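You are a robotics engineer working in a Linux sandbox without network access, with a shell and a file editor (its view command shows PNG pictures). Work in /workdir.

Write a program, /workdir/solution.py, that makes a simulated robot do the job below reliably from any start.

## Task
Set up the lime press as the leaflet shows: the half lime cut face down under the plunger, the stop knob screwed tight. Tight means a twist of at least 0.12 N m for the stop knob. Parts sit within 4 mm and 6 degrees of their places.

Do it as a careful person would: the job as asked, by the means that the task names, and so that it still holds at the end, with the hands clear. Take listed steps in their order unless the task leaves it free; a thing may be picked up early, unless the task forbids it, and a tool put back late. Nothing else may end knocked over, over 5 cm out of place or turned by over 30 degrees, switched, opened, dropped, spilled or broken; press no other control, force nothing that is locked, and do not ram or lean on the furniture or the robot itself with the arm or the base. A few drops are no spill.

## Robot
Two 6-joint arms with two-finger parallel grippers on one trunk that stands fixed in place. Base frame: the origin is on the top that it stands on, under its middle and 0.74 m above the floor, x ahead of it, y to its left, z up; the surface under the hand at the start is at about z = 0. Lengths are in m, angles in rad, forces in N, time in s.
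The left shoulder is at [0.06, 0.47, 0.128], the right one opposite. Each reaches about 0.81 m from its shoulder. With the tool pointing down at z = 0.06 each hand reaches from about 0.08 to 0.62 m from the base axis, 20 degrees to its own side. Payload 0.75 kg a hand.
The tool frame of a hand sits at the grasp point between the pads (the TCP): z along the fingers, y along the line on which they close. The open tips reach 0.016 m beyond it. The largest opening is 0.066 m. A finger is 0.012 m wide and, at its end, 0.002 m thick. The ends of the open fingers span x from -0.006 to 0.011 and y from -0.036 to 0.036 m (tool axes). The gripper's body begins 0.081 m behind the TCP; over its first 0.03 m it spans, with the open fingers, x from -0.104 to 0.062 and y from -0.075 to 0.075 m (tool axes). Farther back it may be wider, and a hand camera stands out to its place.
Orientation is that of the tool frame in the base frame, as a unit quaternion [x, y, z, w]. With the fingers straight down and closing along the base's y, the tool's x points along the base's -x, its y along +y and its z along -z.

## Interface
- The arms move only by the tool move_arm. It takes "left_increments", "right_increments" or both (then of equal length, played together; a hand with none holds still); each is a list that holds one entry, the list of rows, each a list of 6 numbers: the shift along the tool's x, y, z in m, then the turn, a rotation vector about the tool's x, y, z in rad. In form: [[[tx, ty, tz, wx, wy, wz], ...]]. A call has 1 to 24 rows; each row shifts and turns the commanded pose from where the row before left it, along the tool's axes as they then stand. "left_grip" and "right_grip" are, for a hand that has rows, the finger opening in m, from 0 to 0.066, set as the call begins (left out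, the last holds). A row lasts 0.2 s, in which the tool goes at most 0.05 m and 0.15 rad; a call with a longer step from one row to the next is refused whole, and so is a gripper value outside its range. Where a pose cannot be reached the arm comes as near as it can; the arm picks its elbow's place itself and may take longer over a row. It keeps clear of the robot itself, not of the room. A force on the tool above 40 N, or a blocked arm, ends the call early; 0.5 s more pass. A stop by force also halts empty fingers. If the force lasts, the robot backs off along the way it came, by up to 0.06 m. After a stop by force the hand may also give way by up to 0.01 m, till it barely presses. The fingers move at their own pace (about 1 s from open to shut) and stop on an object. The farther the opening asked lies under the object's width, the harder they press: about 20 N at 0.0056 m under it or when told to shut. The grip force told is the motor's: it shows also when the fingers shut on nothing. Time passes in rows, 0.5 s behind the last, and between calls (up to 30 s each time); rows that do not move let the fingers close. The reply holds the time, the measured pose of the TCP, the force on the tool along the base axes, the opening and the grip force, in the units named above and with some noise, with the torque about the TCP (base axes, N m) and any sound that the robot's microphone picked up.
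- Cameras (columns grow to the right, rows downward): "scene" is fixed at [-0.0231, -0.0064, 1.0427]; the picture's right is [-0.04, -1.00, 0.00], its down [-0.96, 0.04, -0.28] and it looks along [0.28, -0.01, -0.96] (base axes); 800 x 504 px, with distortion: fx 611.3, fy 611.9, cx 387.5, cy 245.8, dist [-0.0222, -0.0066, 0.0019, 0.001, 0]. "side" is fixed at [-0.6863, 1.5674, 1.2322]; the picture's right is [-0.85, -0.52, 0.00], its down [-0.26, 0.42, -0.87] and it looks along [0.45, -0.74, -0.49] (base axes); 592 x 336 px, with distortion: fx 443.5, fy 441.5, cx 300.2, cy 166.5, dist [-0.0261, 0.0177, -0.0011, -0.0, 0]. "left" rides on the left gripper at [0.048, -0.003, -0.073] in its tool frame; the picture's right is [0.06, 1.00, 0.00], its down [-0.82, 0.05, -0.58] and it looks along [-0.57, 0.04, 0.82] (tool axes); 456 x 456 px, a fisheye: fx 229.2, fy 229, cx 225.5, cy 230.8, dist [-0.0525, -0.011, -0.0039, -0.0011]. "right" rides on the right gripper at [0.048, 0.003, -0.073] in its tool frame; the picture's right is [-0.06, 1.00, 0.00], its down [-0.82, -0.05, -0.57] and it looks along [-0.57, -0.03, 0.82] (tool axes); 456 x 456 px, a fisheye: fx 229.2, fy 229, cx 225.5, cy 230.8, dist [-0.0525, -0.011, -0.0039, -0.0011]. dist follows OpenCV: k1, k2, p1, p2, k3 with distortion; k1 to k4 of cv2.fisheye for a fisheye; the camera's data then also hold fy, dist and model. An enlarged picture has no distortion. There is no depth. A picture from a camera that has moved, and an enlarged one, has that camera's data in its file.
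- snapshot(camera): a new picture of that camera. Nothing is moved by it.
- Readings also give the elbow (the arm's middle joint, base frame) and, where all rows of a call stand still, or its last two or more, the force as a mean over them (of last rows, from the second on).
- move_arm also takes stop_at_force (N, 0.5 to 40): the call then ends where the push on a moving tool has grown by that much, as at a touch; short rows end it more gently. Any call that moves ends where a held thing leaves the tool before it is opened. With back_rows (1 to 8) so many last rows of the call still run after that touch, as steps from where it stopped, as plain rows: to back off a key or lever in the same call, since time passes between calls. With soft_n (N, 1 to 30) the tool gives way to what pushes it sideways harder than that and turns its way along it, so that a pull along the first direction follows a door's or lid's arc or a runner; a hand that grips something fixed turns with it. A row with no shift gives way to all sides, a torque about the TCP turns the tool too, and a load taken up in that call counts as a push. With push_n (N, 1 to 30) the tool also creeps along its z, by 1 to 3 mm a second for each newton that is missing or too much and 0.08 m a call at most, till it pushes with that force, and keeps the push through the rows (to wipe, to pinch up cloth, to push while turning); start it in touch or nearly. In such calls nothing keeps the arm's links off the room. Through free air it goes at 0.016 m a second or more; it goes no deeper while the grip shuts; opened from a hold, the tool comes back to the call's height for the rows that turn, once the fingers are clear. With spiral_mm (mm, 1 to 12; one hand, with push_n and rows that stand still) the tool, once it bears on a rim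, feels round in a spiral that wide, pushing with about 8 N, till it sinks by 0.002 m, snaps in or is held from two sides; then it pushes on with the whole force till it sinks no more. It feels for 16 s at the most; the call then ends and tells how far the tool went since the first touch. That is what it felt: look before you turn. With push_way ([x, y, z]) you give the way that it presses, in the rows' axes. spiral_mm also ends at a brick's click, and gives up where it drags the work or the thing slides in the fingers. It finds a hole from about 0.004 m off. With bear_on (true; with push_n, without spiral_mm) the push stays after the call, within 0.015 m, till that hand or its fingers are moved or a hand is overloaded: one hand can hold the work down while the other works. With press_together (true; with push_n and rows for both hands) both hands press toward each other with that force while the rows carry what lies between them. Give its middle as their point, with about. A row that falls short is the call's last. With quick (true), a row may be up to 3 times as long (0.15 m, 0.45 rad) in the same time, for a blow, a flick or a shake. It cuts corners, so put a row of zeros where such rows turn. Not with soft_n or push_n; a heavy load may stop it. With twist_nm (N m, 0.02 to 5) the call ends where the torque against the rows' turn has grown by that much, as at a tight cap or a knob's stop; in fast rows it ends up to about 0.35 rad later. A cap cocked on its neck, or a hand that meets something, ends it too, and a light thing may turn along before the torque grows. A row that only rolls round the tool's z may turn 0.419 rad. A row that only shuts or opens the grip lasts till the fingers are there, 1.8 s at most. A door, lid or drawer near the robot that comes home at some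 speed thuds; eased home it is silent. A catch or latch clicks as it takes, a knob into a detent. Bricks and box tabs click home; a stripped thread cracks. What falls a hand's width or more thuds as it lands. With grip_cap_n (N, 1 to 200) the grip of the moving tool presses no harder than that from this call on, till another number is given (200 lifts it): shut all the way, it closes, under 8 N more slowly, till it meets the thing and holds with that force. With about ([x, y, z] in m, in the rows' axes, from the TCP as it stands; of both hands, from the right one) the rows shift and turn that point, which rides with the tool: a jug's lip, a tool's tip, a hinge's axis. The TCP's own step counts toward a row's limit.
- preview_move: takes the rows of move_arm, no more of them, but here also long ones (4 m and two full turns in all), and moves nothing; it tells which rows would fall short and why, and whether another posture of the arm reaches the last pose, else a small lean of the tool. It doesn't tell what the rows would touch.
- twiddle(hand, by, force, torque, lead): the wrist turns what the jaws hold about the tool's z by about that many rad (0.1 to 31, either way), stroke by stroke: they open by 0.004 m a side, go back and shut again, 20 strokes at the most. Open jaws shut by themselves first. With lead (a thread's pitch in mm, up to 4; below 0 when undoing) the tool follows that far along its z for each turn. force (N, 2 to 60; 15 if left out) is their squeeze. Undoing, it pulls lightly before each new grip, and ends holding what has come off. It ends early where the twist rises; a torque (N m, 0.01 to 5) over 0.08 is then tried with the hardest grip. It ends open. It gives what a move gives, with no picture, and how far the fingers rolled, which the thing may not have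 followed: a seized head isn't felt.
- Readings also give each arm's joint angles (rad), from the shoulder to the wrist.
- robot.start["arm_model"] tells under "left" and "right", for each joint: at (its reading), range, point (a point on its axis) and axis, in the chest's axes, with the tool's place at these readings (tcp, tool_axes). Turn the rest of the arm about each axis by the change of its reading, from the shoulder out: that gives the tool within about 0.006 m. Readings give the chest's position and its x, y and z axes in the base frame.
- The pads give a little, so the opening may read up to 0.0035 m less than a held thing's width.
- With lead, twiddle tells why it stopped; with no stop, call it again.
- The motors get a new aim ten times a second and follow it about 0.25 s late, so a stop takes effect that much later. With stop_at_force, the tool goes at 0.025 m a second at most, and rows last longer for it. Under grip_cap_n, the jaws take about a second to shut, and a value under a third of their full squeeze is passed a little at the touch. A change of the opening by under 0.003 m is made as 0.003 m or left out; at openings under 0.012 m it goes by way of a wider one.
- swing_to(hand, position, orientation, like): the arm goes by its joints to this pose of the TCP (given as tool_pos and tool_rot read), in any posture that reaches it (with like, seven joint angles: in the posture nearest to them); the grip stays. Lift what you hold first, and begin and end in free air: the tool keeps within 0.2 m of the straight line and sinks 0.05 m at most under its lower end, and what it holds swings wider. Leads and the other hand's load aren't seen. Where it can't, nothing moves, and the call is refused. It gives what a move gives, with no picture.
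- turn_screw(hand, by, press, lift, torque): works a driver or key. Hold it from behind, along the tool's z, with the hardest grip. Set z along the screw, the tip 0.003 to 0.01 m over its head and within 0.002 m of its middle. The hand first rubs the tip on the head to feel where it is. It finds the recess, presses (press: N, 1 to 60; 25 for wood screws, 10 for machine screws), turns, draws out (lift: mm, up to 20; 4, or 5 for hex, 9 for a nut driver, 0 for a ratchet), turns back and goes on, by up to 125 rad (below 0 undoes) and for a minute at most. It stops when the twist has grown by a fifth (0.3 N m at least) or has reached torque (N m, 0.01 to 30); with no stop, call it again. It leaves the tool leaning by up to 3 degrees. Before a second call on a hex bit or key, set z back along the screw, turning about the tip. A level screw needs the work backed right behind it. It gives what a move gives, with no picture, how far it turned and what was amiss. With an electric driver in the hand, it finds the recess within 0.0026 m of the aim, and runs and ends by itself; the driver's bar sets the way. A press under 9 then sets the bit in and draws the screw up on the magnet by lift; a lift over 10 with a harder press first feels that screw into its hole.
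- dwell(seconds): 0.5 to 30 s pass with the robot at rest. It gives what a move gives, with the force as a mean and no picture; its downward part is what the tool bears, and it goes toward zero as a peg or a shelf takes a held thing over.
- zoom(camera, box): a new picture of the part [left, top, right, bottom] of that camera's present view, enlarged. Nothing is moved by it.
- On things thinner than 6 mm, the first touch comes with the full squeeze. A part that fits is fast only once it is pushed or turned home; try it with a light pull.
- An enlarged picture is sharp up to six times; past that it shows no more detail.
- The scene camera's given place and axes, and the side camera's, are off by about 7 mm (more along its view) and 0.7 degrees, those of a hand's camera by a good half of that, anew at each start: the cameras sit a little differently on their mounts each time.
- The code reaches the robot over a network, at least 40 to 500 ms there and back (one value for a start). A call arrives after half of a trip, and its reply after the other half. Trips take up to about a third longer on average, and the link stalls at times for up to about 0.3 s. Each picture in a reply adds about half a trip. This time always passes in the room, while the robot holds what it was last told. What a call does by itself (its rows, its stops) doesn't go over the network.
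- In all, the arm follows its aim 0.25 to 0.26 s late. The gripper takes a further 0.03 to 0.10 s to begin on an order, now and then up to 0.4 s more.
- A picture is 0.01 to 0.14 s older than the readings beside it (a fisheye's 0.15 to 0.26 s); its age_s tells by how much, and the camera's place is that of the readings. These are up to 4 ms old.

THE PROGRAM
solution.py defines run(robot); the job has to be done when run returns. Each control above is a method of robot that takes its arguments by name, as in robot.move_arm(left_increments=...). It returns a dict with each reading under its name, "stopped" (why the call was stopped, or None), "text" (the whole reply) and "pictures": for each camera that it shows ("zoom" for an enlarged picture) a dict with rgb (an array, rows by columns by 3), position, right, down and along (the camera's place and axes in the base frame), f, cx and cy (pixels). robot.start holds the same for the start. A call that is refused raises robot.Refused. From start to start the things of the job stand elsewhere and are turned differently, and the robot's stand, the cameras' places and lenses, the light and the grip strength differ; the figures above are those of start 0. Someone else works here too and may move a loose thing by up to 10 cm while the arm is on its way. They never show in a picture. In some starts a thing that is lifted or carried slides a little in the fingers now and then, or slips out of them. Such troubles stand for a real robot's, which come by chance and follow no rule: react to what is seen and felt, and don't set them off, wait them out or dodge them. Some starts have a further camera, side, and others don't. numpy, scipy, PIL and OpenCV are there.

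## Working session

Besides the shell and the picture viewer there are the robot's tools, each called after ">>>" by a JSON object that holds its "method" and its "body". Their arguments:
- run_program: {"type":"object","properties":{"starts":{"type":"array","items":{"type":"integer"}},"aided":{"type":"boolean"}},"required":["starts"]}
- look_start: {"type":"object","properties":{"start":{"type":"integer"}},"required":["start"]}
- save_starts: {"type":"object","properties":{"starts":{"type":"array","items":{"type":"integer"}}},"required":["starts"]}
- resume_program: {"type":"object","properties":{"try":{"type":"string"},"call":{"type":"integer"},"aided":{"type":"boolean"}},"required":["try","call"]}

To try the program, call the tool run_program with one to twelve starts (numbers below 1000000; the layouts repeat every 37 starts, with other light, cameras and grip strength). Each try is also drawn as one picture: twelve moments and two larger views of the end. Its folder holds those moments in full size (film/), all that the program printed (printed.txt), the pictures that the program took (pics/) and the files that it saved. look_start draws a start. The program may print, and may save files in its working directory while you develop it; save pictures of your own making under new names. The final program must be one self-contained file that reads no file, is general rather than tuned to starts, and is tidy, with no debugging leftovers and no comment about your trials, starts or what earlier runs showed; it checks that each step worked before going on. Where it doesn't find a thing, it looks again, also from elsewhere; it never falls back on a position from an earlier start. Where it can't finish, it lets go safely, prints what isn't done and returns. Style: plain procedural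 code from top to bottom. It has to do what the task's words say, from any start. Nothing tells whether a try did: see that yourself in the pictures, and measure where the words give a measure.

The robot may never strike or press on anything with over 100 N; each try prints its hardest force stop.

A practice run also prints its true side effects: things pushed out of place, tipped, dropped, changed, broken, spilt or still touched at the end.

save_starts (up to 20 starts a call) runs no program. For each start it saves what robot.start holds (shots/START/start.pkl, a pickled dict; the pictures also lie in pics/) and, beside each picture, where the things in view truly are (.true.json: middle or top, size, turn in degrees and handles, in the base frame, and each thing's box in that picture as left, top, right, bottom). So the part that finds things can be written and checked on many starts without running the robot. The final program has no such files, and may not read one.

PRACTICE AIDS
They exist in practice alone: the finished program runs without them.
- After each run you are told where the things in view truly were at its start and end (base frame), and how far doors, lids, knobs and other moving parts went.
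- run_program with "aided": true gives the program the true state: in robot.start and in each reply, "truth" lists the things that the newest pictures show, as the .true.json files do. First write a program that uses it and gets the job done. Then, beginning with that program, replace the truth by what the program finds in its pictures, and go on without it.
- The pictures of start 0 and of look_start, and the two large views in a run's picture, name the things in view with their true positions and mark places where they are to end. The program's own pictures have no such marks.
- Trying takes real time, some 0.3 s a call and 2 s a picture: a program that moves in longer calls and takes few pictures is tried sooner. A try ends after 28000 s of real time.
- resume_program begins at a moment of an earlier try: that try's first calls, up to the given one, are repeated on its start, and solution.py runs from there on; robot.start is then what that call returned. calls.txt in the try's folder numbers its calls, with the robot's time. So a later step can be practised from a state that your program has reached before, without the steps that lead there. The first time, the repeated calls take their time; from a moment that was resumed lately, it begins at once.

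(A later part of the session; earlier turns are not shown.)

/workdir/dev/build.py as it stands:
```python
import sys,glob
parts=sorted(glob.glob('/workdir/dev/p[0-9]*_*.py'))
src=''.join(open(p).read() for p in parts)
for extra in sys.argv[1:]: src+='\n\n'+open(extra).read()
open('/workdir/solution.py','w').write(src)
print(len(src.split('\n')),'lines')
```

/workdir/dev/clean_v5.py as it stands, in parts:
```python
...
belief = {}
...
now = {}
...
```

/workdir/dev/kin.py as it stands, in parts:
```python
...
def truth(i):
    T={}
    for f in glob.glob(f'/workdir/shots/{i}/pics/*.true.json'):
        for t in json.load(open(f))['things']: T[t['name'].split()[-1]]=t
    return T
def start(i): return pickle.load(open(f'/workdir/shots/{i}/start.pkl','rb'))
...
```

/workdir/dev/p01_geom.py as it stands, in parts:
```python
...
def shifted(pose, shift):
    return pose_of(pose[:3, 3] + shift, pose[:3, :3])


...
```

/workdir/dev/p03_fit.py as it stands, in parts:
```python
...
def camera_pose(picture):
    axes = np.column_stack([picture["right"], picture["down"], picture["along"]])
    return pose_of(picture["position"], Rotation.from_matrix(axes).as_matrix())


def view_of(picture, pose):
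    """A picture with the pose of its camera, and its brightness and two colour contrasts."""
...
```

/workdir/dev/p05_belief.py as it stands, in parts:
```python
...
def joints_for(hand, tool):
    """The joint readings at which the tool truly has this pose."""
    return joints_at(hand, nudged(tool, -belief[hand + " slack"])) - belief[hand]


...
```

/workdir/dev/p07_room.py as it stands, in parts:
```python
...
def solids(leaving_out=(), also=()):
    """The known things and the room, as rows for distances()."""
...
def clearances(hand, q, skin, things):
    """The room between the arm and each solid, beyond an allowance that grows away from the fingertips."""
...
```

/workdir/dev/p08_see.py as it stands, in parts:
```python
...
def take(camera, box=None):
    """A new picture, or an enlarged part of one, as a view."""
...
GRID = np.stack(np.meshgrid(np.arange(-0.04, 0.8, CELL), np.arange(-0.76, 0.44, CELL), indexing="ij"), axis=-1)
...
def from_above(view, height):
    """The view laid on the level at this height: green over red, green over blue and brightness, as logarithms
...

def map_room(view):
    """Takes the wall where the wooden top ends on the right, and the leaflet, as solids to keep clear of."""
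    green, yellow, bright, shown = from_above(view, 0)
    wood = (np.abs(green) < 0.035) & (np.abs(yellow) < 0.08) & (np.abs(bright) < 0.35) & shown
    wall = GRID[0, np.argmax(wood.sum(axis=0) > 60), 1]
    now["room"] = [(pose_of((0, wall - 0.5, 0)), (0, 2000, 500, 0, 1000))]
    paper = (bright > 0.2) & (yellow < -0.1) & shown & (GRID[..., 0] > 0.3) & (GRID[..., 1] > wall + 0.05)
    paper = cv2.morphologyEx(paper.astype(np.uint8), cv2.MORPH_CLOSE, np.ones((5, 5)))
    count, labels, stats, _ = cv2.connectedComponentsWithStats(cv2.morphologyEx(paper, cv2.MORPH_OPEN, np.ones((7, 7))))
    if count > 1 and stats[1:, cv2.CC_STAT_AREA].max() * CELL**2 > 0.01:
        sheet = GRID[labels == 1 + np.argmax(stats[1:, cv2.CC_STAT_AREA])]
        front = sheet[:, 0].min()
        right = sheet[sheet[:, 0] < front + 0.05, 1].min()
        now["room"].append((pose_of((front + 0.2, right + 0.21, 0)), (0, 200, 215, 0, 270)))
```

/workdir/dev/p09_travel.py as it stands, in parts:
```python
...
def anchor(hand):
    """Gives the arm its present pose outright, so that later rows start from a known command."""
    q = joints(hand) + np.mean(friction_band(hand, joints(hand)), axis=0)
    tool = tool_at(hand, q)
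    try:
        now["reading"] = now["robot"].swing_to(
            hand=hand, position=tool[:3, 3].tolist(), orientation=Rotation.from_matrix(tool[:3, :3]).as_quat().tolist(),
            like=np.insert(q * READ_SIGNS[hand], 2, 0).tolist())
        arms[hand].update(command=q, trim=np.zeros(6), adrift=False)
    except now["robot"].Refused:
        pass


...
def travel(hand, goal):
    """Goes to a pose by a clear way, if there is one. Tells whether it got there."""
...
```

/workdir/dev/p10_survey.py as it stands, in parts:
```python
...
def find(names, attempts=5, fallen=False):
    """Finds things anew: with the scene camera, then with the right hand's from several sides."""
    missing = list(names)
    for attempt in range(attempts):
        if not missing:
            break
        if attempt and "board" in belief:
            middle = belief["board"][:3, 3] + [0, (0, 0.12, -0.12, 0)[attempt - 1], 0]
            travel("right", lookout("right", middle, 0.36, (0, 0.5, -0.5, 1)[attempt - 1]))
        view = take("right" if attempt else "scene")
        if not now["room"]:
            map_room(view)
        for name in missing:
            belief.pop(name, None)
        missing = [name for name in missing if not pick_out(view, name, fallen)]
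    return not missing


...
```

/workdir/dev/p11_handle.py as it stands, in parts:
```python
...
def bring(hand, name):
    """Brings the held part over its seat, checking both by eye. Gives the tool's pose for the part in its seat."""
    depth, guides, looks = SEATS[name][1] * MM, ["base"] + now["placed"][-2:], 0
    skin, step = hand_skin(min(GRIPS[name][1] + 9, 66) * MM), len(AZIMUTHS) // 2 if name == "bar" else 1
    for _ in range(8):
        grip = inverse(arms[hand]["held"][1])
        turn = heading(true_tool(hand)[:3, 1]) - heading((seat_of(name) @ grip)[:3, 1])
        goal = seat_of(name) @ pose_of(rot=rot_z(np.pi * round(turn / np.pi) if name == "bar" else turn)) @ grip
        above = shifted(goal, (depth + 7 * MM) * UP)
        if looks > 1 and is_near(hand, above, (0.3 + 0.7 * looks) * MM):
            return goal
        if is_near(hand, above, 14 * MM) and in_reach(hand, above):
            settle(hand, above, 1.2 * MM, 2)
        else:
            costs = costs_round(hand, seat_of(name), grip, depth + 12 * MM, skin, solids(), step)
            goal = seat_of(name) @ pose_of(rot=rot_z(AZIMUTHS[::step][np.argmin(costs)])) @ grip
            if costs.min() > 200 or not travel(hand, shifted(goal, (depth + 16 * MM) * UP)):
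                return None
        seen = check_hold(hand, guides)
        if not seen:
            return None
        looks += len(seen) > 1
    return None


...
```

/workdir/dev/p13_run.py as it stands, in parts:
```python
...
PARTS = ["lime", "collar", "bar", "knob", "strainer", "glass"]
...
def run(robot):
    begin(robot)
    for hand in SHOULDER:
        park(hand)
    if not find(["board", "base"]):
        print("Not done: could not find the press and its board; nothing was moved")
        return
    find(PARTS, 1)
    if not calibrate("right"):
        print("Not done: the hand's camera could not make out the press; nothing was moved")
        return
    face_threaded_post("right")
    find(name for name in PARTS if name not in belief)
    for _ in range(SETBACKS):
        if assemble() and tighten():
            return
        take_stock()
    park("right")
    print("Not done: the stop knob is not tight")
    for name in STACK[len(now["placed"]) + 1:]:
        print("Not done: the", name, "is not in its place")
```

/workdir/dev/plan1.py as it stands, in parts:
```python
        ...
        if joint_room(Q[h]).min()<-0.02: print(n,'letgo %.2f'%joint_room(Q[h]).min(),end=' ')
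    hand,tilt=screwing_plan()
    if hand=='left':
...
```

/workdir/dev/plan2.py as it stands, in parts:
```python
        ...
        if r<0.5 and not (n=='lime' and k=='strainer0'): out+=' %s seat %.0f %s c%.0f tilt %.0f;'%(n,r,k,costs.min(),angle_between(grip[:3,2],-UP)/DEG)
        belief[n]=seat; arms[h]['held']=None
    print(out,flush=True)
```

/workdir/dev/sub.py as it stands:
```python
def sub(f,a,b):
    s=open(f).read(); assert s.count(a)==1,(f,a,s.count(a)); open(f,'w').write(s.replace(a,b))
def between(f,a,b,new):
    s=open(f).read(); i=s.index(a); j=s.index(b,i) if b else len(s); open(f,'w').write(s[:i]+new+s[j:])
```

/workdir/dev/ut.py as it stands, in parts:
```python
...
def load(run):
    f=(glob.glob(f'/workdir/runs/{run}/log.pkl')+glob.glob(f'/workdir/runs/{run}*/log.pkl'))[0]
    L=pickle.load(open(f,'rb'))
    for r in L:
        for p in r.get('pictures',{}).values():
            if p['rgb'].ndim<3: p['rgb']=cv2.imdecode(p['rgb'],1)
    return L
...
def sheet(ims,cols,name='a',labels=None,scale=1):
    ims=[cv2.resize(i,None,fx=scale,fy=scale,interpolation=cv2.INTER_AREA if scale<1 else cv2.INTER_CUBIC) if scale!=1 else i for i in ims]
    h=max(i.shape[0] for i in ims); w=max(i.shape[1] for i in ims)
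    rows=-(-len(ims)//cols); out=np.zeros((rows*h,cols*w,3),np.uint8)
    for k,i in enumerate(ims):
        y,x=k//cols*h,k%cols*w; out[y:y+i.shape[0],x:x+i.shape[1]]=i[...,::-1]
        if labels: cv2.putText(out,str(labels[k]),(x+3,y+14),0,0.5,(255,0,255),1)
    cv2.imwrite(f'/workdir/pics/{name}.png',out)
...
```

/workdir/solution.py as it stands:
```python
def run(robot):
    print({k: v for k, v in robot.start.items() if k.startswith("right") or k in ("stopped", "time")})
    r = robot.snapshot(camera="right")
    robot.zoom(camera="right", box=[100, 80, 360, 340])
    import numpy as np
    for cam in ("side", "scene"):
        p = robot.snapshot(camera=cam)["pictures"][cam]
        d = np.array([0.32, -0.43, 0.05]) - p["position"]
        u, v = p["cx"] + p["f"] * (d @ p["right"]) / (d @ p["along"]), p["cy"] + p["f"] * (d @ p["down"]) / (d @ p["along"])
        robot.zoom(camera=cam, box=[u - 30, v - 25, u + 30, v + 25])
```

```bash
cd /workdir/dev; cat > a3.py <<'E'
exec(open('/workdir/dev/lib.py').read())
seen=set()
for f in sorted(glob.glob('/workdir/runs/*/cp_glass.pkl')):
    s=int(f.split('start')[1].split('/')[0])
    if s in seen: continue
    seen.add(s)
    try:
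        n,b,sp,a,room=pickle.load(open(f,'rb'))
        print(s,s%37,'%.0f'%((room[0][0][0][1,3]+0.5)/MM),'board %.0f'%(b['board'][1,3]/MM),end=' | ')
    except Exception as e: pass
ims=[pickle.load(open(f'/workdir/shots/{i}/start.pkl','rb'))['pictures']['scene']['rgb'] for i in (535,226,240,222)]
sheet(ims,2,labels=[535,226,240,222],scale=0.8)
E
python3 a3.py; echo; cut -d: -f1 /tmp/p1.txt /tmp/p2.txt | tr '\n' '|'
```

```text
2 2 -686 board -279 | 30 30 -586 board -178 | 11 11 -626 board -252 | 5 5 -622 board -298 | 6 6 -576 board -189 | 7 7 -686 board -320 | 8 8 -564 board -197 | 9 9 -602 board -243 | 10 10 -564 board -196 | 12 12 -654 board -277 | 16 16 -658 board -304 | 50 13 -652 board -298 | 51 14 -580 board -254 | 52 15 -616 board -229 | 54 17 -556 board -217 | 55 18 -578 board -211 | 56 19 -622 board -304 | 57 20 -592 board -209 | 58 21 -630 board -298 | 59 22 -654 board -301 | 60 23 -572 board -176 | 61 24 -632 board -248 | 62 25 -584 board -201 | 63 26 -638 board -357 | 64 27 -582 board -194 | 65 28 -672 board -298 | 66 29 -576 board -167 | 69 32 -676 board -294 | 70 33 -610 board -269 | 71 34 -584 board -205 | 72 35 -594 board -189 | 73 36 -578 board -192 | 74 0 -572 board -209 | 77 3 -634 board -272 | 68 31 -622 board -237 | 78 4 -624 board -339 | 79 5 -674 board -296 | 80 6 -572 board -190 | 81 7 -638 board -322 | 82 8 -586 board -203 | 83 9 -608 board -246 | 313 17 -572 board -213 | 371 1 -604 board -215 | 372 2 -666 board -283 | 376 6 -578 board -191 | 378 8 -574 board -198 | 381 11 -638 board -252 | 387 17 -590 board -216 | 395 25 -572 board -204 | 396 26 -744 board -356 | 397 27 -574 board -196 | 399 29 -558 board -165 | 400 30 -582 board -177 | 405 35 -580 board -189 | 474 30 -596 board -179 | 502 21 -640 board -294 | 517 36 -572 board -191 | 518 0 -570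 board -209 | 519 1 -636 board -216 | 526 8 -572 board -206 | 535 17 -468 board -224 | 
0 (0) wall -570|1 (1) wall -628|2 (2) wall -678|3 (3) wall -614|4 (4) wall -724|5 (5) wall -662|6 (6) wall -486|7 (7) wall -688|8 (8) wall -562|9 (9) wall -610|10 (10) wall -544|11 (11) wall -618|12 (12) wall -652|13 (13) wall -632|14 (14) wall -582|15 (15) wall -612|16 (16) wall -630|17 (17) wall -558|18 (18) wall -554|19 (19) wall -684|20 (20) wall -566|21 (21) wall -636|22 (22) wall -664|23 (23) wall -582|24 (24) wall -636|25 (25) wall -576|26 (26) wall -716|27 (27) wall -562|28 (28) wall -626|29 (29) wall -572|30 (30) wall -586|31 (31) wall -610|32 (32) wall -676|33 (33) wall -626|34 (34) wall -580|35 (35) wall -574|36 (36) wall -556|474 (30) wall -570|502 (21) wall -612|517 (36) wall -522|518 (0) wall -570|526 (8) wall -570|535 (17) wall -440|200 (15) wall -614|201 (16) wall -656|202 (17) wall -554|203 (18) wall -564|204 (19) wall -628|205 (20) wall -562|206 (21) wall -674|207 (22) wall -694|208 (23) wall -550|209 (24) wall -636|210 (25) wall -576|211 (26) wall -750|212 (27) wall -558|213 (28) wall -674|214 (29) wall -570|215 (30) wall -544|216 (31) wall -618|217 (32) wall -666|218 (33) wall -624|219 (34) wall -584|220 (35) wall -564|221 (36) wall -482|222 (0) wall -460|223 (1) wall -630|224 (2) wall -560|225 (3) wall -580|226 (4) wall -428|227 (5) wall -638|228 (6) wall -532|229 (7) wall -660|230 (8) wall -568|231 (9) wall -590|232 (10) wall -576|233 (11) wall -540|234 (12) wall -586|235 (13) wall -646|236 (14) wall -634|237 (15) wall -628|238 (16) wall -672|239 (17) wall -560|240 (18) wall -388|241 (19) wall -672|242 (20) wall -564|243 (21) wall -652|244 (22) wall -632|
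```

View /workdir/pics/a.png

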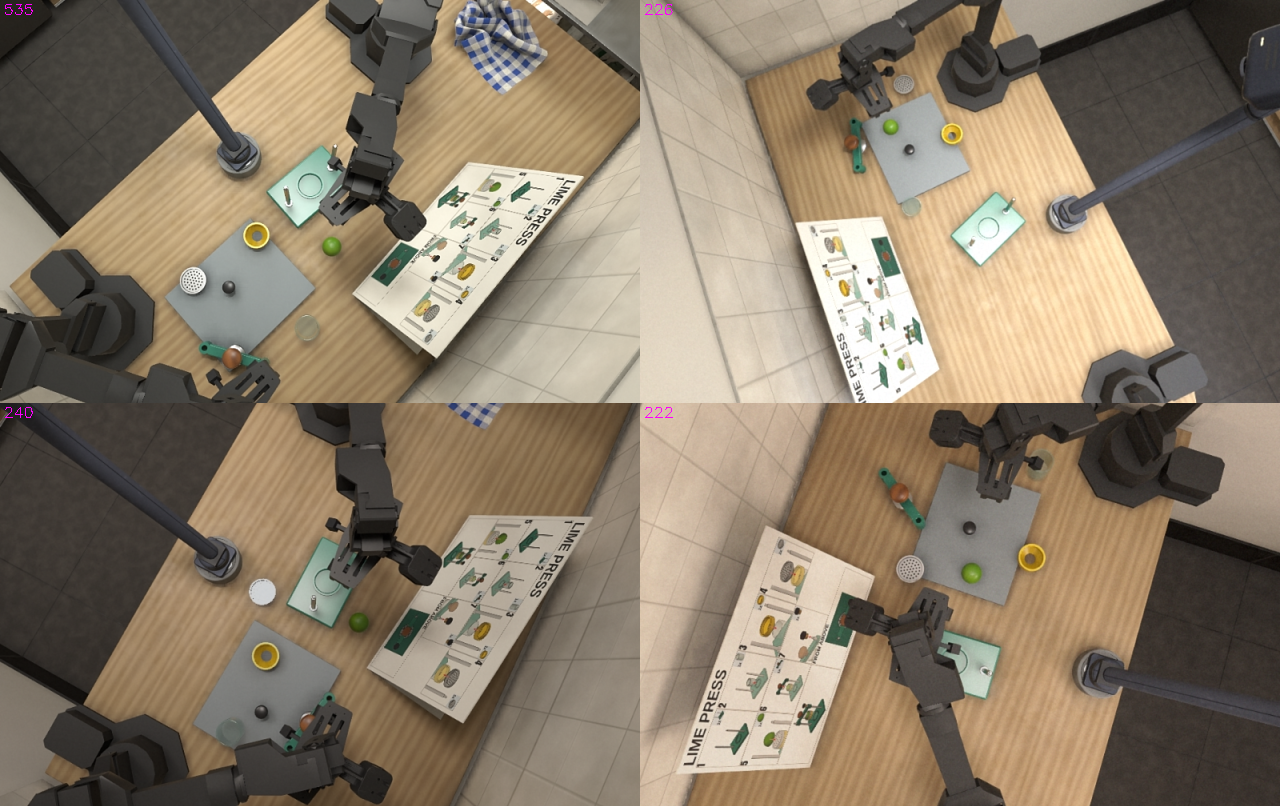

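```bash
cd /workdir/dev; cat > a4.py <<'E'
from sub import *
sub('p08_see.py','''    """Takes the wall where the wooden top ends on the right, and the leaflet, as solids to keep clear of."""''','''    """Takes the leaflet and the wall as solids to keep clear of. The wall is where the wooden top is last seen on the
    right, and no nearer than the rim of that arm's foot."""''')
sub('p08_see.py','''    wall = GRID[0, np.argmax(wood.sum(axis=0) > 60), 1]
''','''    wall = min(GRID[0, np.argmax(wood.sum(axis=0) > 60), 1], SHOULDER["right"][1] - 0.095)
''')
sub('p11_handle.py','''            if costs.min() > 200 or not travel(hand, shifted(goal, (depth + 16 * MM) * UP)):
''','''            cramped = costs.min() > 200 or clearances(hand, joints_for(hand, goal), HAND_SKIN, solids()).min() < -2 * MM
            if cramped or not travel(hand, shifted(goal, (depth + 16 * MM) * UP)):
''')
E
python3 a4.py
cat > a5.py <<'E'
exec(open("plan0.py").read().split("GH=")[0])
R=[]
for i in sorted(int(d.split('/')[-1]) for d in glob.glob('/workdir/shots/*')):
    T=truth(i); p=pickle.load(open(f'/workdir/shots/{i}/start.pkl','rb'))['pictures']['scene']
    map_room(view_of(p,camera_pose(p)))
    if 'leaflet' not in T or len(now['room'])<2: print(i,'leaflet' in T,len(now['room'])); continue
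    d=(now['room'][1][0][:2,3]-[0.2,0.21]-T['leaflet']['centre'][:2])/MM; R.append((i,*d))
R=np.array(R); m=np.median(R[:,1:],axis=0); print(m); print(R[np.abs(R[:,1:]-m).max(1)>20].round())
E
python3 a5.py
```

```text
2 False 2
3 False 2
4 False 2
5 False 2
7 False 2
12 False 2
13 False 2
16 False 2
21 False 2
26 False 2
28 False 2
201 False 2
204 False 2
207 False 2
223 False 2
224 False 2
225 False 2
226 False 2
227 False 2
234 False 2
238 False 2
241 False 2
243 False 2
244 False 2
248 False 2
250 False 2
502 False 2
[ -98. -206.]
[[   1. -120. -210.]
 [   6.  -84.   26.]
 [  10. -104.    5.]
 [  14. -128.  -41.]
 [  19.  -94. -230.]
 [  20.    7. -205.]
 [  25.  -97.  -40.]
 [  27. -110.   24.]
 [  30.  -88.   12.]
 [  33. -102. -238.]
 [ 205.  -77. -189.]
 [ 211. -100. -231.]
 [ 213. -127.  -54.]
 [ 220.  -97.  141.]
 [ 228.  -70.   88.]
 [ 231.  -97. -233.]
 [ 236. -112.   23.]
 [ 240. -116. -185.]
 [ 242. -101. -227.]
 [ 245.  -80.  -38.]
 [ 247.  -85.    4.]
 [ 249. -112.   -8.]
 [ 255.  -76. -224.]
 [ 258.  -84.   23.]
 [ 474.  -62.  174.]
 [ 517.  -63.  -44.]]
```

```bash
cd /workdir/dev; cat > a3.py <<'E'
exec(open('/workdir/dev/lib.py').read())
seen=set()
for f in sorted(glob.glob('/workdir/runs/*/cp_glass.pkl'),reverse=True):
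    s=int(f.split('start')[1].split('/')[0])
    if s in seen: continue
    seen.add(s)
    try:
        n,b,sp,a,room=pickle.load(open(f,'rb'))
        print(s,((room[0][1][0][:2,3]-[0.2,0.21]-b['board'][:2,3])/MM).round().astype(int).tolist() if len(room[0])>1 else None,end=' | ')
    except Exception as e: pass
E
python3 a3.py; echo
sed -i "s/    hand,tilt=screwing_plan()/    hand,tilt=screwing_plan(SHOULDER)/" plan1.py
python3 - <<'E'
s=open('/workdir/dev/plan2.py').read()
s=s.replace("        belief[n]=seat; arms[h]['held']=None\n","        r=clearances(h,joints_for(h,t),HAND_SKIN,solids()).min()/MM\n        if r<4: out+=' %s body %.1f;'%(n,r)\n        belief[n]=seat; arms[h]['held']=None\n")
open('/workdir/dev/plan2.py','w').write(s)
E
(OMP_NUM_THREADS=1 OPENBLAS_NUM_THREADS=1 python3 plan2.py $(seq 0 36) 474 502 517 518 526 535 > /tmp/p1.txt 2>&1 &  OMP_NUM_THREADS=1 OPENBLAS_NUM_THREADS=1 python3 plan2.py $(seq 200 244) > /tmp/p2.txt 2>&1; wait); grep -h ';' /tmp/p1.txt /tmp/p2.txt; wc -l /tmp/p1.txt /tmp/p2.txt
```

```text
535 [155, 170] | 526 [183, 142] | 519 [173, 94] | 518 [180, 161] | 517 [162, 141] | 502 [151, 124] | 474 [149, 115] | 405 [149, 101] | 400 [155, 125] | 399 [169, 101] | 397 [149, 138] | 396 [158, 102] | 395 [158, 116] | 387 [166, 164] | 381 [143, 120] | 378 [173, 134] | 376 [159, 135] | 372 [167, 95] | 371 [165, 109] | 313 [160, 175] | 83 [154, 120] | 82 [181, 135] | 81 [143, 172] | 80 [140, 116] | 79 [180, 136] | 78 [159, 157] | 77 [185, 141] | 74 [175, 155] | 73 [132, 157] | 72 [151, 101] | 68 [168, 137] | 59 [105, 144] | 71 [177, 147] | 70 [134, 175] | 69 [164, 104] | 66 [175, 89] | 65 [116, 294] | 64 [163, 138] | 63 [158, 125] | 62 [129, 117] | 61 [127, 106] | 60 [177, 138] | 58 [143, 118] | 57 [167, 135] | 56 [199, 136] | 55 [156, 153] |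 54 [153, 163] | 52 [150, 109] | 51 [134, 160] | 50 [124, 154] | 16 [171, 134] | 12 [162, 117] | 10 [182, 152] | 9 [172, 129] | 5 [168, 150] | 30 [161, 100] | 2 [138, 78] | 11 [127, 140] | 1 [165, 94] | 8 [190, 141] | 7 [169, 150] | 6 [163, 135] | 3 [174, 139] | 
6 (6) wall -565: lime pick -0 table c6;
23 (23) wall -582: lime pick -0 board0 c4;
26 (26) wall -716: strainer pick 0 s3 c6;
27 (27) wall -565: collar pick -3 s3 c11; lime pick -0 table c7;
28 (28) wall -626: lime pick -0 table c4;
30 (30) wall -586: lime pick -2 s3 c7;
474 (30) wall -570: lime pick -2 s3 c7;
208 (23) wall -565: lime pick -0 board0 c4;
211 (26) wall -750: strainer pick 0 s3 c6;
212 (27) wall -565: collar pick -3 s3 c11; lime pick -0 table c7;
215 (30) wall -565: lime pick -2 s3 c7;
224 (2) wall -565: collar body 2.8;
228 (6) wall -565: lime pick -0 table c6;
  43 /tmp/p1.txt
  45 /tmp/p2.txt
  88 total
```

```bash
cd /workdir/dev; cat > a4.py <<'E'
from sub import *
sub('p08_see.py','''def map_room(view):
    """Takes the leaflet and the wall as solids to keep clear of. The wall is where the wooden top is last seen on the
    right, and no nearer than the rim of that arm's foot."""
    green, yellow, bright, shown = from_above(view, 0)
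''','''def map_room():
    """Takes the leaflet and the wall as solids to keep clear of. The wall is where the wooden top is last seen on the
    right, but beyond that arm's foot and, once the board is known, beyond the room round it where the parts lie."""
    green, yellow, bright, shown = from_above(take("scene"), 0)
''')
sub('p08_see.py','''SHOULDER["right"][1] - 0.095)
''','''SHOULDER["right"][1] - 0.095)
    if "board" in belief:
        wall = min(wall, belief["board"][1, 3] - 0.32)
''')
sub('p10_survey.py','''        if not now["room"]:
            map_room(view)
''','')
sub('p13_run.py','''    if not find(["board", "base"]):
''','''    map_room()
    if not find(["board", "base"]):
''')
sub('p13_run.py','''    find(PARTS, 1)
''','''    map_room()
    find(PARTS, 1)
''')
E
python3 a4.py; python3 build.py; cp ../solution.py clean_v6.py; awk 'length>120' ../solution.py; grep -nE 'open\(|pickle|truth|DBG' ../solution.py; python3 -m pyflakes ../solution.py 2>&1 | head; diff clean_v5.py clean_v6.py
```

```text
1800 lines
python3.13: No module named pyflakes
585a586,595
> def camera_mount(hand, picture):
>     """Where a hand's camera truly sits in the tool frame, from the fingers in its picture."""
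>     view = view_of(picture, inverse(true_tool(hand)) @ camera_pose(picture))
>     edges = np.concatenate(at_fingers(FINGER_EDGES, opening(hand)))
>     fingers = {"marks": [along_line(a, b, 1.5 * MM) for a, b in edges], "faint": 0.05}
>     fits = [fit([view], fingers, pose_of(depth * view["pose"][:3, 2]), doubt_of(5 * MM, 0.3 * DEG), 18)
>             for depth in np.arange(-18, 19, 6) * MM]
>     return inverse(max(fits, key=lambda found: found[1])[0]) @ view["pose"]
> 
> 
587c597
<     """Sets up the filter, and finds where each hand's camera sits from the fingers in its first picture."""
---
>     """Sets up the filter and the state of the arms."""
598,603c608,609
<         mount = inverse(true_tool(hand)) @ camera_pose(picture)
<         edges = np.concatenate(at_fingers(FINGER_EDGES, opening(hand)))
<         fingers = {"marks": [along_line(a, b, 1.5 * MM) for a, b in edges], "faint": 0.05}
<         seen = fit([view_of(picture, mount)], fingers, np.eye(4), doubt_of(5 * MM, 0.3 * DEG), 30)[0]
<         arms[hand] = {"mount": inverse(seen) @ mount, "command": joints(hand), "trim": np.zeros(6), "adrift": False,
<                       "held": None, "missed": []}
---
>         arms[hand] = {"mount": camera_mount(hand, picture), "command": joints(hand), "trim": np.zeros(6),
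>                       "adrift": False, "held": None, "missed": []}
1069,1071c1075,1078
< def map_room(view):
<     """Takes the wall where the wooden top ends on the right, and the leaflet, as solids to keep clear of."""
<     green, yellow, bright, shown = from_above(view, 0)
---
> def map_room():
>     """Takes the leaflet and the wall as solids to keep clear of. The wall is where the wooden top is last seen on the
>     right, but beyond that arm's foot and, once the board is known, beyond the room round it where the parts lie."""
>     green, yellow, bright, shown = from_above(take("scene"), 0)
1073c1080,1082
<     wall = GRID[0, np.argmax(wood.sum(axis=0) > 60), 1]
---
>     wall = min(GRID[0, np.argmax(wood.sum(axis=0) > 60), 1], SHOULDER["right"][1] - 0.095)
>     if "board" in belief:
>         wall = min(wall, belief["board"][1, 3] - 0.32)
1207,1208d1215
<         if not now["room"]:
<             map_room(view)
1478c1485,1486
<             if costs.min() > 200 or not travel(hand, shifted(goal, (depth + 16 * MM) * UP)):
---
>             cramped = costs.min() > 200 or clearances(hand, joints_for(hand, goal), HAND_SKIN, solids()).min() < -2 * MM
>             if cramped or not travel(hand, shifted(goal, (depth + 16 * MM) * UP)):
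1772a1781
>     map_room()
1775a1785
>     map_room()
```

>>> {"method": "run_program", "body": {"starts": [526,535,536,537,538,539,540,541,542,543,544,545]}}

```text
start 526: the program ran to its end; ended at 1221 s after 576 calls; force stops 0; side effects: none; picture: runs/080_start526/film.png
truly, at the start (base frame, m): lime press base middle [0.204, 0.095, 0.092], turned -47.0 degrees; juice glass middle [0.353, -0.011, 0.03], turned -98.0 degrees; drip collar middle [0.157, -0.287, 0.016], turned 7.0 degrees; pip strainer middle [0.259, -0.336, 0.017], turned -30.0 degrees; half lime middle [0.318, -0.149, 0.023], turned 65.0 degrees; plunger bar middle [0.448, -0.186, 0.032], turned -81.0 degrees; stop knob middle [0.326, -0.213, 0.024], turned 11.0 degrees; press board middle [0.285, -0.2, 0.005], turned -90.0 degrees; lime press leaflet middle [0.562, 0.145, 0.133], turned -87.0 degrees
truly, at the end (base frame, m): lime press base middle [0.204, 0.096, 0.092], turned -47.0 degrees; juice glass middle [0.203, 0.096, 0.048], turned -147.0 degrees; drip collar middle [0.204, 0.096, 0.082], turned -122.0 degrees; pip strainer middle [0.203, 0.096, 0.095], turned 121.0 degrees; half lime middle [0.205, 0.096, 0.112], turned 76.0 degrees; plunger bar middle [0.203, 0.096, 0.157], turned -47.0 degrees; stop knob middle [0.249, 0.048, 0.186], turned -5.0 degrees; press board middle [0.285, -0.2, 0.005], turned -90.0 degrees

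start 535: the program ran to its end; ended at 1443 s after 609 calls; force stops 0; side effects: none; picture: runs/080_start535/film.png
truly, at the start (base frame, m): lime press base middle [0.168, 0.065, 0.092], turned -95.0 degrees; juice glass middle [0.384, -0.167, 0.03], turned -173.0 degrees; drip collar middle [0.164, -0.104, 0.021], turned -2.0 degrees; pip strainer middle [0.134, -0.272, 0.019], turned 94.0 degrees; half lime middle [0.302, -0.001, 0.013], turned -53.0 degrees; plunger bar middle [0.314, -0.318, 0.042], turned -151.0 degrees; stop knob middle [0.202, -0.226, 0.024], turned 55.0 degrees; press board middle [0.226, -0.219, 0.005], turned -92.0 degrees; lime press leaflet middle [0.499, 0.166, 0.133], turned -89.0 degrees
truly, at the end (base frame, m): lime press base middle [0.168, 0.064, 0.092], turned -95.0 degrees; juice glass middle [0.169, 0.063, 0.048], turned -91.0 degrees; drip collar middle [0.169, 0.064, 0.082], turned -6.0 degrees; pip strainer middle [0.168, 0.064, 0.095], turned -9.0 degrees; half lime middle [0.168, 0.063, 0.112], turned 154.0 degrees; plunger bar middle [0.168, 0.065, 0.157], turned 85.0 degrees; stop knob middle [0.163, -0.001, 0.186], turned 92.0 degrees; press board middle [0.226, -0.219, 0.005], turned -92.0 degrees; lime press leaflet middle [0.499, 0.166, 0.133], turned -89.0 degrees

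start 536: the program ran to its end; ended at 1260 s after 615 calls; force stops 0; side effects: none; picture: runs/080_start536/film.png
truly, at the start (base frame, m): lime press base middle [0.235, 0.07, 0.092], turned -90.0 degrees; juice glass middle [0.204, -0.305, 0.04], turned -78.0 degrees; drip collar middle [0.193, -0.136, 0.021], turned 153.0 degrees; pip strainer middle [0.119, -0.016, 0.009], turned 70.0 degrees; half lime middle [0.339, 0.024, 0.013], turned -154.0 degrees; plunger bar middle [0.341, -0.215, 0.042], turned -102.0 degrees; stop knob middle [0.241, -0.243, 0.024], turned 77.0 degrees; lime press leaflet middle [0.52, 0.139, 0.133], turned -97.0 degrees; press board middle [0.236, -0.213, 0.005], turned -92.0 degrees
truly, at the end (base frame, m): lime press base middle [0.233, 0.071, 0.092], turned -91.0 degrees; juice glass middle [0.234, 0.071, 0.048], turned 138.0 degrees; drip collar middle [0.234, 0.071, 0.082], turned 133.0 degrees; pip strainer middle [0.235, 0.071, 0.095], turned 157.0 degrees; half lime middle [0.234, 0.073, 0.112], turned 131.0 degrees; plunger bar middle [0.233, 0.071, 0.157], turned -91.0 degrees; stop knob middle [0.232, 0.006, 0.186], turned 30.0 degrees; press board middle [0.236, -0.213, 0.005], turned -92.0 degrees

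start 537: the program ran to its end; ended at 1136 s after 578 calls; force stops 0; side effects: none; picture: runs/080_start537/film.png
truly, at the start (base frame, m): lime press base middle [0.317, 0.008, 0.092], turned 166.0 degrees; juice glass middle [0.496, -0.296, 0.03], turned 82.0 degrees; drip collar middle [0.221, -0.452, 0.017], turned -27.0 degrees; pip strainer middle [0.247, -0.136, 0.009], turned -40.0 degrees; half lime middle [0.496, -0.366, 0.013], turned -13.0 degrees; plunger bar middle [0.398, -0.294, 0.042], turned 84.0 degrees; stop knob middle [0.31, -0.262, 0.024], turned -132.0 degrees; press board middle [0.318, -0.306, 0.005], turned -89.0 degrees
truly, at the end (base frame, m): lime press base middle [0.315, 0.009, 0.092], turned 165.0 degrees; juice glass middle [0.316, 0.01, 0.048], turned 118.0 degrees; drip collar middle [0.315, 0.011, 0.082], turned 177.0 degrees; pip strainer middle [0.316, 0.011, 0.095], turned -114.0 degrees; half lime middle [0.314, 0.011, 0.112], turned -59.0 degrees; plunger bar middle [0.315, 0.009, 0.157], turned 165.0 degrees; stop knob middle [0.252, 0.026, 0.186], turned -85.0 degrees; press board middle [0.318, -0.306, 0.005], turned -89.0 degrees

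start 538: the program ran to its end; ended at 1243 s after 593 calls; force stops 0; side effects: none; picture: runs/080_start538/film.png
truly, at the start (base frame, m): lime press base middle [0.147, 0.092, 0.092], turned -7.0 degrees; juice glass middle [0.112, -0.167, 0.04], turned -169.0 degrees; drip collar middle [0.124, -0.298, 0.017], turned -41.0 degrees; pip strainer middle [0.308, -0.064, 0.016], turned -62.0 degrees; half lime middle [0.288, 0.028, 0.013], turned 70.0 degrees; plunger bar middle [0.267, -0.322, 0.042], turned 89.0 degrees; stop knob middle [0.233, -0.193, 0.024], turned -175.0 degrees; lime press leaflet middle [0.489, 0.15, 0.133], turned -90.0 degrees; press board middle [0.225, -0.208, 0.005], turned -75.0 degrees
truly, at the end (base frame, m): lime press base middle [0.147, 0.092, 0.092], turned -7.0 degrees; juice glass middle [0.146, 0.092, 0.048], turned 87.0 degrees; drip collar middle [0.146, 0.092, 0.082], turned -178.0 degrees; pip strainer middle [0.147, 0.092, 0.095], turned 12.0 degrees; half lime middle [0.146, 0.093, 0.112], turned 126.0 degrees; plunger bar middle [0.147, 0.092, 0.157], turned -7.0 degrees; stop knob middle [0.211, 0.084, 0.186], turned -66.0 degrees; lime press leaflet middle [0.489, 0.15, 0.133], turned -90.0 degrees; press board middle [0.225, -0.208, 0.005], turned -75.0 degrees

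start 539: the program ran to its end; ended at 1078 s after 541 calls; force stops 0; side effects: none; picture: runs/080_start539/film.png
truly, at the start (base frame, m): lime press base middle [0.196, -0.031, 0.092], turned 66.0 degrees; juice glass middle [0.253, -0.469, 0.03], turned -12.0 degrees; drip collar middle [0.377, -0.09, 0.011], turned 120.0 degrees; pip strainer middle [0.452, -0.292, 0.009], turned 54.0 degrees; half lime middle [0.153, -0.305, 0.017], turned -56.0 degrees; plunger bar middle [0.363, -0.28, 0.042], turned -89.0 degrees; stop knob middle [0.291, -0.291, 0.024], turned 49.0 degrees; press board middle [0.285, -0.3, 0.005], turned -90.0 degrees
truly, at the end (base frame, m): lime press base middle [0.197, -0.03, 0.092], turned 67.0 degrees; juice glass middle [0.197, -0.029, 0.048], turned -112.0 degrees; drip collar middle [0.196, -0.028, 0.082], turned -108.0 degrees; pip strainer middle [0.196, -0.029, 0.095], turned 19.0 degrees; half lime middle [0.195, -0.029, 0.112], turned -82.0 degrees; plunger bar middle [0.197, -0.03, 0.157], turned -113.0 degrees; stop knob middle [0.222, 0.03, 0.186], turned 116.0 degrees; press board middle [0.285, -0.3, 0.005], turned -90.0 degrees

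start 540: the program ran to its end; ended at 1418 s after 647 calls; force stops 0; side effects: none; picture: runs/080_start540/film.png
truly, at the start (base frame, m): lime press base middle [0.286, 0.012, 0.092], turned -8.0 degrees; juice glass middle [0.406, -0.111, 0.03], turned -39.0 degrees; drip collar middle [0.347, -0.452, 0.016], turned -43.0 degrees; pip strainer middle [0.176, -0.212, 0.009], turned 83.0 degrees; half lime middle [0.226, -0.307, 0.013], turned 178.0 degrees; plunger bar middle [0.448, -0.289, 0.042], turned -85.0 degrees; stop knob middle [0.37, -0.274, 0.024], turned -84.0 degrees; press board middle [0.361, -0.302, 0.005], turned -89.0 degrees
truly, at the end (base frame, m): lime press base middle [0.293, 0.024, 0.092], turned 1.0 degrees; juice glass middle [0.293, 0.023, 0.048], turned 51.0 degrees; drip collar middle [0.292, 0.023, 0.082], turned 92.0 degrees; pip strainer middle [0.291, 0.024, 0.095], turned 103.0 degrees; half lime middle [0.292, 0.023, 0.112], turned -69.0 degrees; plunger bar middle [0.292, 0.024, 0.157], turned 1.0 degrees; stop knob middle [0.358, 0.025, 0.186], turned -102.0 degrees; press board middle [0.361, -0.302, 0.005], turned -89.0 degrees

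start 541: the program ran to its end; ended at 1430 s after 692 calls; force stops 0; side effects: none; picture: runs/080_start541/film.png
truly, at the start (base frame, m): lime press base middle [0.283, 0.088, 0.092], turned -44.0 degrees; juice glass middle [0.279, -0.082, 0.04], turned -86.0 degrees; drip collar middle [0.2, -0.162, 0.017], turned -158.0 degrees; pip strainer middle [0.389, -0.326, 0.017], turned -97.0 degrees; half lime middle [0.218, -0.292, 0.023], turned -22.0 degrees; plunger bar middle [0.502, -0.238, 0.032], turned 102.0 degrees; stop knob middle [0.326, -0.177, 0.024], turned 136.0 degrees; press board middle [0.321, -0.181, 0.005], turned -96.0 degrees; lime press leaflet middle [0.602, 0.168, 0.133], turned -89.0 degrees
truly, at the end (base frame, m): lime press base middle [0.283, 0.088, 0.092], turned -44.0 degrees; juice glass middle [0.282, 0.088, 0.048], turned 171.0 degrees; drip collar middle [0.282, 0.088, 0.082], turned 74.0 degrees; pip strainer middle [0.283, 0.089, 0.095], turned 37.0 degrees; half lime middle [0.282, 0.089, 0.112], turned 12.0 degrees; plunger bar middle [0.282, 0.089, 0.157], turned 136.0 degrees; stop knob middle [0.33, 0.043, 0.186], turned 167.0 degrees

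start 542: the program ran to its end; ended at 1419 s after 655 calls; force stops 0; side effects: none; picture: runs/080_start542/film.png
truly, at the start (base frame, m): lime press base middle [0.199, -0.003, 0.092], turned 45.0 degrees; juice glass middle [0.336, -0.168, 0.04], turned -143.0 degrees; drip collar middle [0.407, -0.304, 0.017], turned -109.0 degrees; pip strainer middle [0.161, -0.338, 0.015], turned -52.0 degrees; half lime middle [0.274, -0.413, 0.013], turned 142.0 degrees; plunger bar middle [0.132, -0.203, 0.032], turned 102.0 degrees; stop knob middle [0.331, -0.289, 0.024], turned -177.0 degrees; lime press leaflet middle [0.532, 0.088, 0.133], turned -96.0 degrees; press board middle [0.285, -0.25, 0.005], turned -90.0 degrees
truly, at the end (base frame, m): lime press base middle [0.199, -0.002, 0.092], turned 45.0 degrees; juice glass middle [0.199, -0.002, 0.048], turned -152.0 degrees; drip collar middle [0.198, -0.002, 0.082], turned -104.0 degrees; pip strainer middle [0.197, -0.001, 0.095], turned -101.0 degrees; half lime middle [0.197, -0.001, 0.112], turned 165.0 degrees; plunger bar middle [0.2, -0.002, 0.157], turned 45.0 degrees; stop knob middle [0.245, 0.044, 0.186], turned -144.0 degrees; press board middle [0.284, -0.25, 0.005], turned -90.0 degrees

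start 543: the program ran to its end; ended at 1829 s after 730 calls; force stops 0; side effects: none; picture: runs/080_start543/film.png
truly, at the start (base frame, m): lime press base middle [0.186, 0.081, 0.092], turned -103.0 degrees; juice glass middle [0.33, -0.284, 0.04], turned -146.0 degrees; drip collar middle [0.346, -0.013, 0.011], turned -84.0 degrees; pip strainer middle [0.151, -0.211, 0.01], turned -40.0 degrees; half lime middle [0.291, -0.361, 0.013], turned 90.0 degrees; plunger bar middle [0.432, -0.151, 0.038], turned -165.0 degrees; stop knob middle [0.324, -0.167, 0.024], turned 89.0 degrees; lime press leaflet middle [0.545, 0.127, 0.133], turned -97.0 degrees; press board middle [0.285, -0.2, 0.005], turned -90.0 degrees
truly, at the end (base frame, m): lime press base middle [0.186, 0.082, 0.092], turned -103.0 degrees; juice glass middle [0.187, 0.082, 0.048], turned 68.0 degrees; drip collar middle [0.186, 0.082, 0.082], turned -8.0 degrees; pip strainer middle [0.186, 0.082, 0.095], turned -114.0 degrees; half lime middle [0.186, 0.083, 0.112], turned 102.0 degrees; plunger bar middle [0.185, 0.082, 0.157], turned 77.0 degrees; stop knob middle [0.171, 0.019, 0.186], turned 57.0 degrees; press board middle [0.285, -0.2, 0.005], turned -90.0 degrees

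start 544: the program ran to its end; ended at 1172 s after 537 calls; force stops 0; side effects: none; picture: runs/080_start544/film.png
truly, at the start (base frame, m): lime press base middle [0.215, -0.071, 0.092], turned -73.0 degrees; juice glass middle [0.458, -0.4, 0.03], turned 68.0 degrees; drip collar middle [0.395, -0.177, 0.011], turned -22.0 degrees; pip strainer middle [0.199, -0.525, 0.009], turned -140.0 degrees; half lime middle [0.138, -0.25, 0.013], turned 78.0 degrees; plunger bar middle [0.377, -0.372, 0.042], turned -87.0 degrees; stop knob middle [0.322, -0.386, 0.024], turned -53.0 degrees; press board middle [0.292, -0.356, 0.005], turned -87.0 degrees
truly, at the end (base frame, m): lime press base middle [0.215, -0.071, 0.092], turned -73.0 degrees; juice glass middle [0.216, -0.071, 0.048], turned 140.0 degrees; drip collar middle [0.216, -0.071, 0.082], turned 55.0 degrees; pip strainer middle [0.216, -0.071, 0.095], turned 13.0 degrees; half lime middle [0.214, -0.07, 0.112], turned 34.0 degrees; plunger bar middle [0.215, -0.071, 0.157], turned 107.0 degrees; stop knob middle [0.234, -0.133, 0.186], turned -12.0 degrees; press board middle [0.292, -0.356, 0.005], turned -87.0 degrees

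start 545: the program ran to its end; ended at 1246 s after 541 calls; force stops 0; side effects: none; picture: runs/080_start545/film.png
truly, at the start (base frame, m): lime press base middle [0.159, 0.075, 0.092], turned -55.0 degrees; juice glass middle [0.15, -0.186, 0.04], turned -16.0 degrees; drip collar middle [0.156, -0.367, 0.011], turned 81.0 degrees; pip strainer middle [0.268, -0.303, 0.019], turned 34.0 degrees; half lime middle [0.336, -0.02, 0.013], turned -86.0 degrees; plunger bar middle [0.3, -0.098, 0.042], turned -180.0 degrees; stop knob middle [0.221, -0.166, 0.024], turned -36.0 degrees; lime press leaflet middle [0.488, 0.158, 0.133], turned -86.0 degrees; press board middle [0.234, -0.196, 0.005], turned -90.0 degrees
truly, at the end (base frame, m): lime press base middle [0.159, 0.076, 0.092], turned -54.0 degrees; juice glass middle [0.159, 0.075, 0.048], turned 51.0 degrees; drip collar middle [0.159, 0.076, 0.082], turned -116.0 degrees; pip strainer middle [0.159, 0.076, 0.095], turned -144.0 degrees; half lime middle [0.16, 0.076, 0.112], turned -39.0 degrees; plunger bar middle [0.159, 0.076, 0.157], turned -54.0 degrees; stop knob middle [0.197, 0.023, 0.186], turned -44.0 degrees; lime press leaflet middle [0.488, 0.158, 0.133], turned -86.0 degrees; press board middle [0.234, -0.196, 0.005], turned -90.0 degrees
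```

```bash
cd /workdir/dev; cat > ends.py <<'E'
from ut import *
import sys
D=sorted(glob.glob('/workdir/runs/%s_start*'%sys.argv[1]))
sheet([cv2.imread(d+'/film.png')[400:600,960:1280,::-1] for d in D],4,labels=['        '+d[-3:] for d in D])
for d in D: print(d[-3:],repr(open(d+'/printed.txt').read()),open(d+'/calls.txt').read().count('swing_to'),end=' | ')
E
python3 ends.py 080
```

```text
526 '' 8 | 535 '' 9 | 536 '' 7 | 537 '' 7 | 538 '' 9 | 539 '' 5 | 540 '' 12 | 541 '' 16 | 542 '' 16 | 543 '' 18 | 544 '' 5 | 545 '' 5 | 
```

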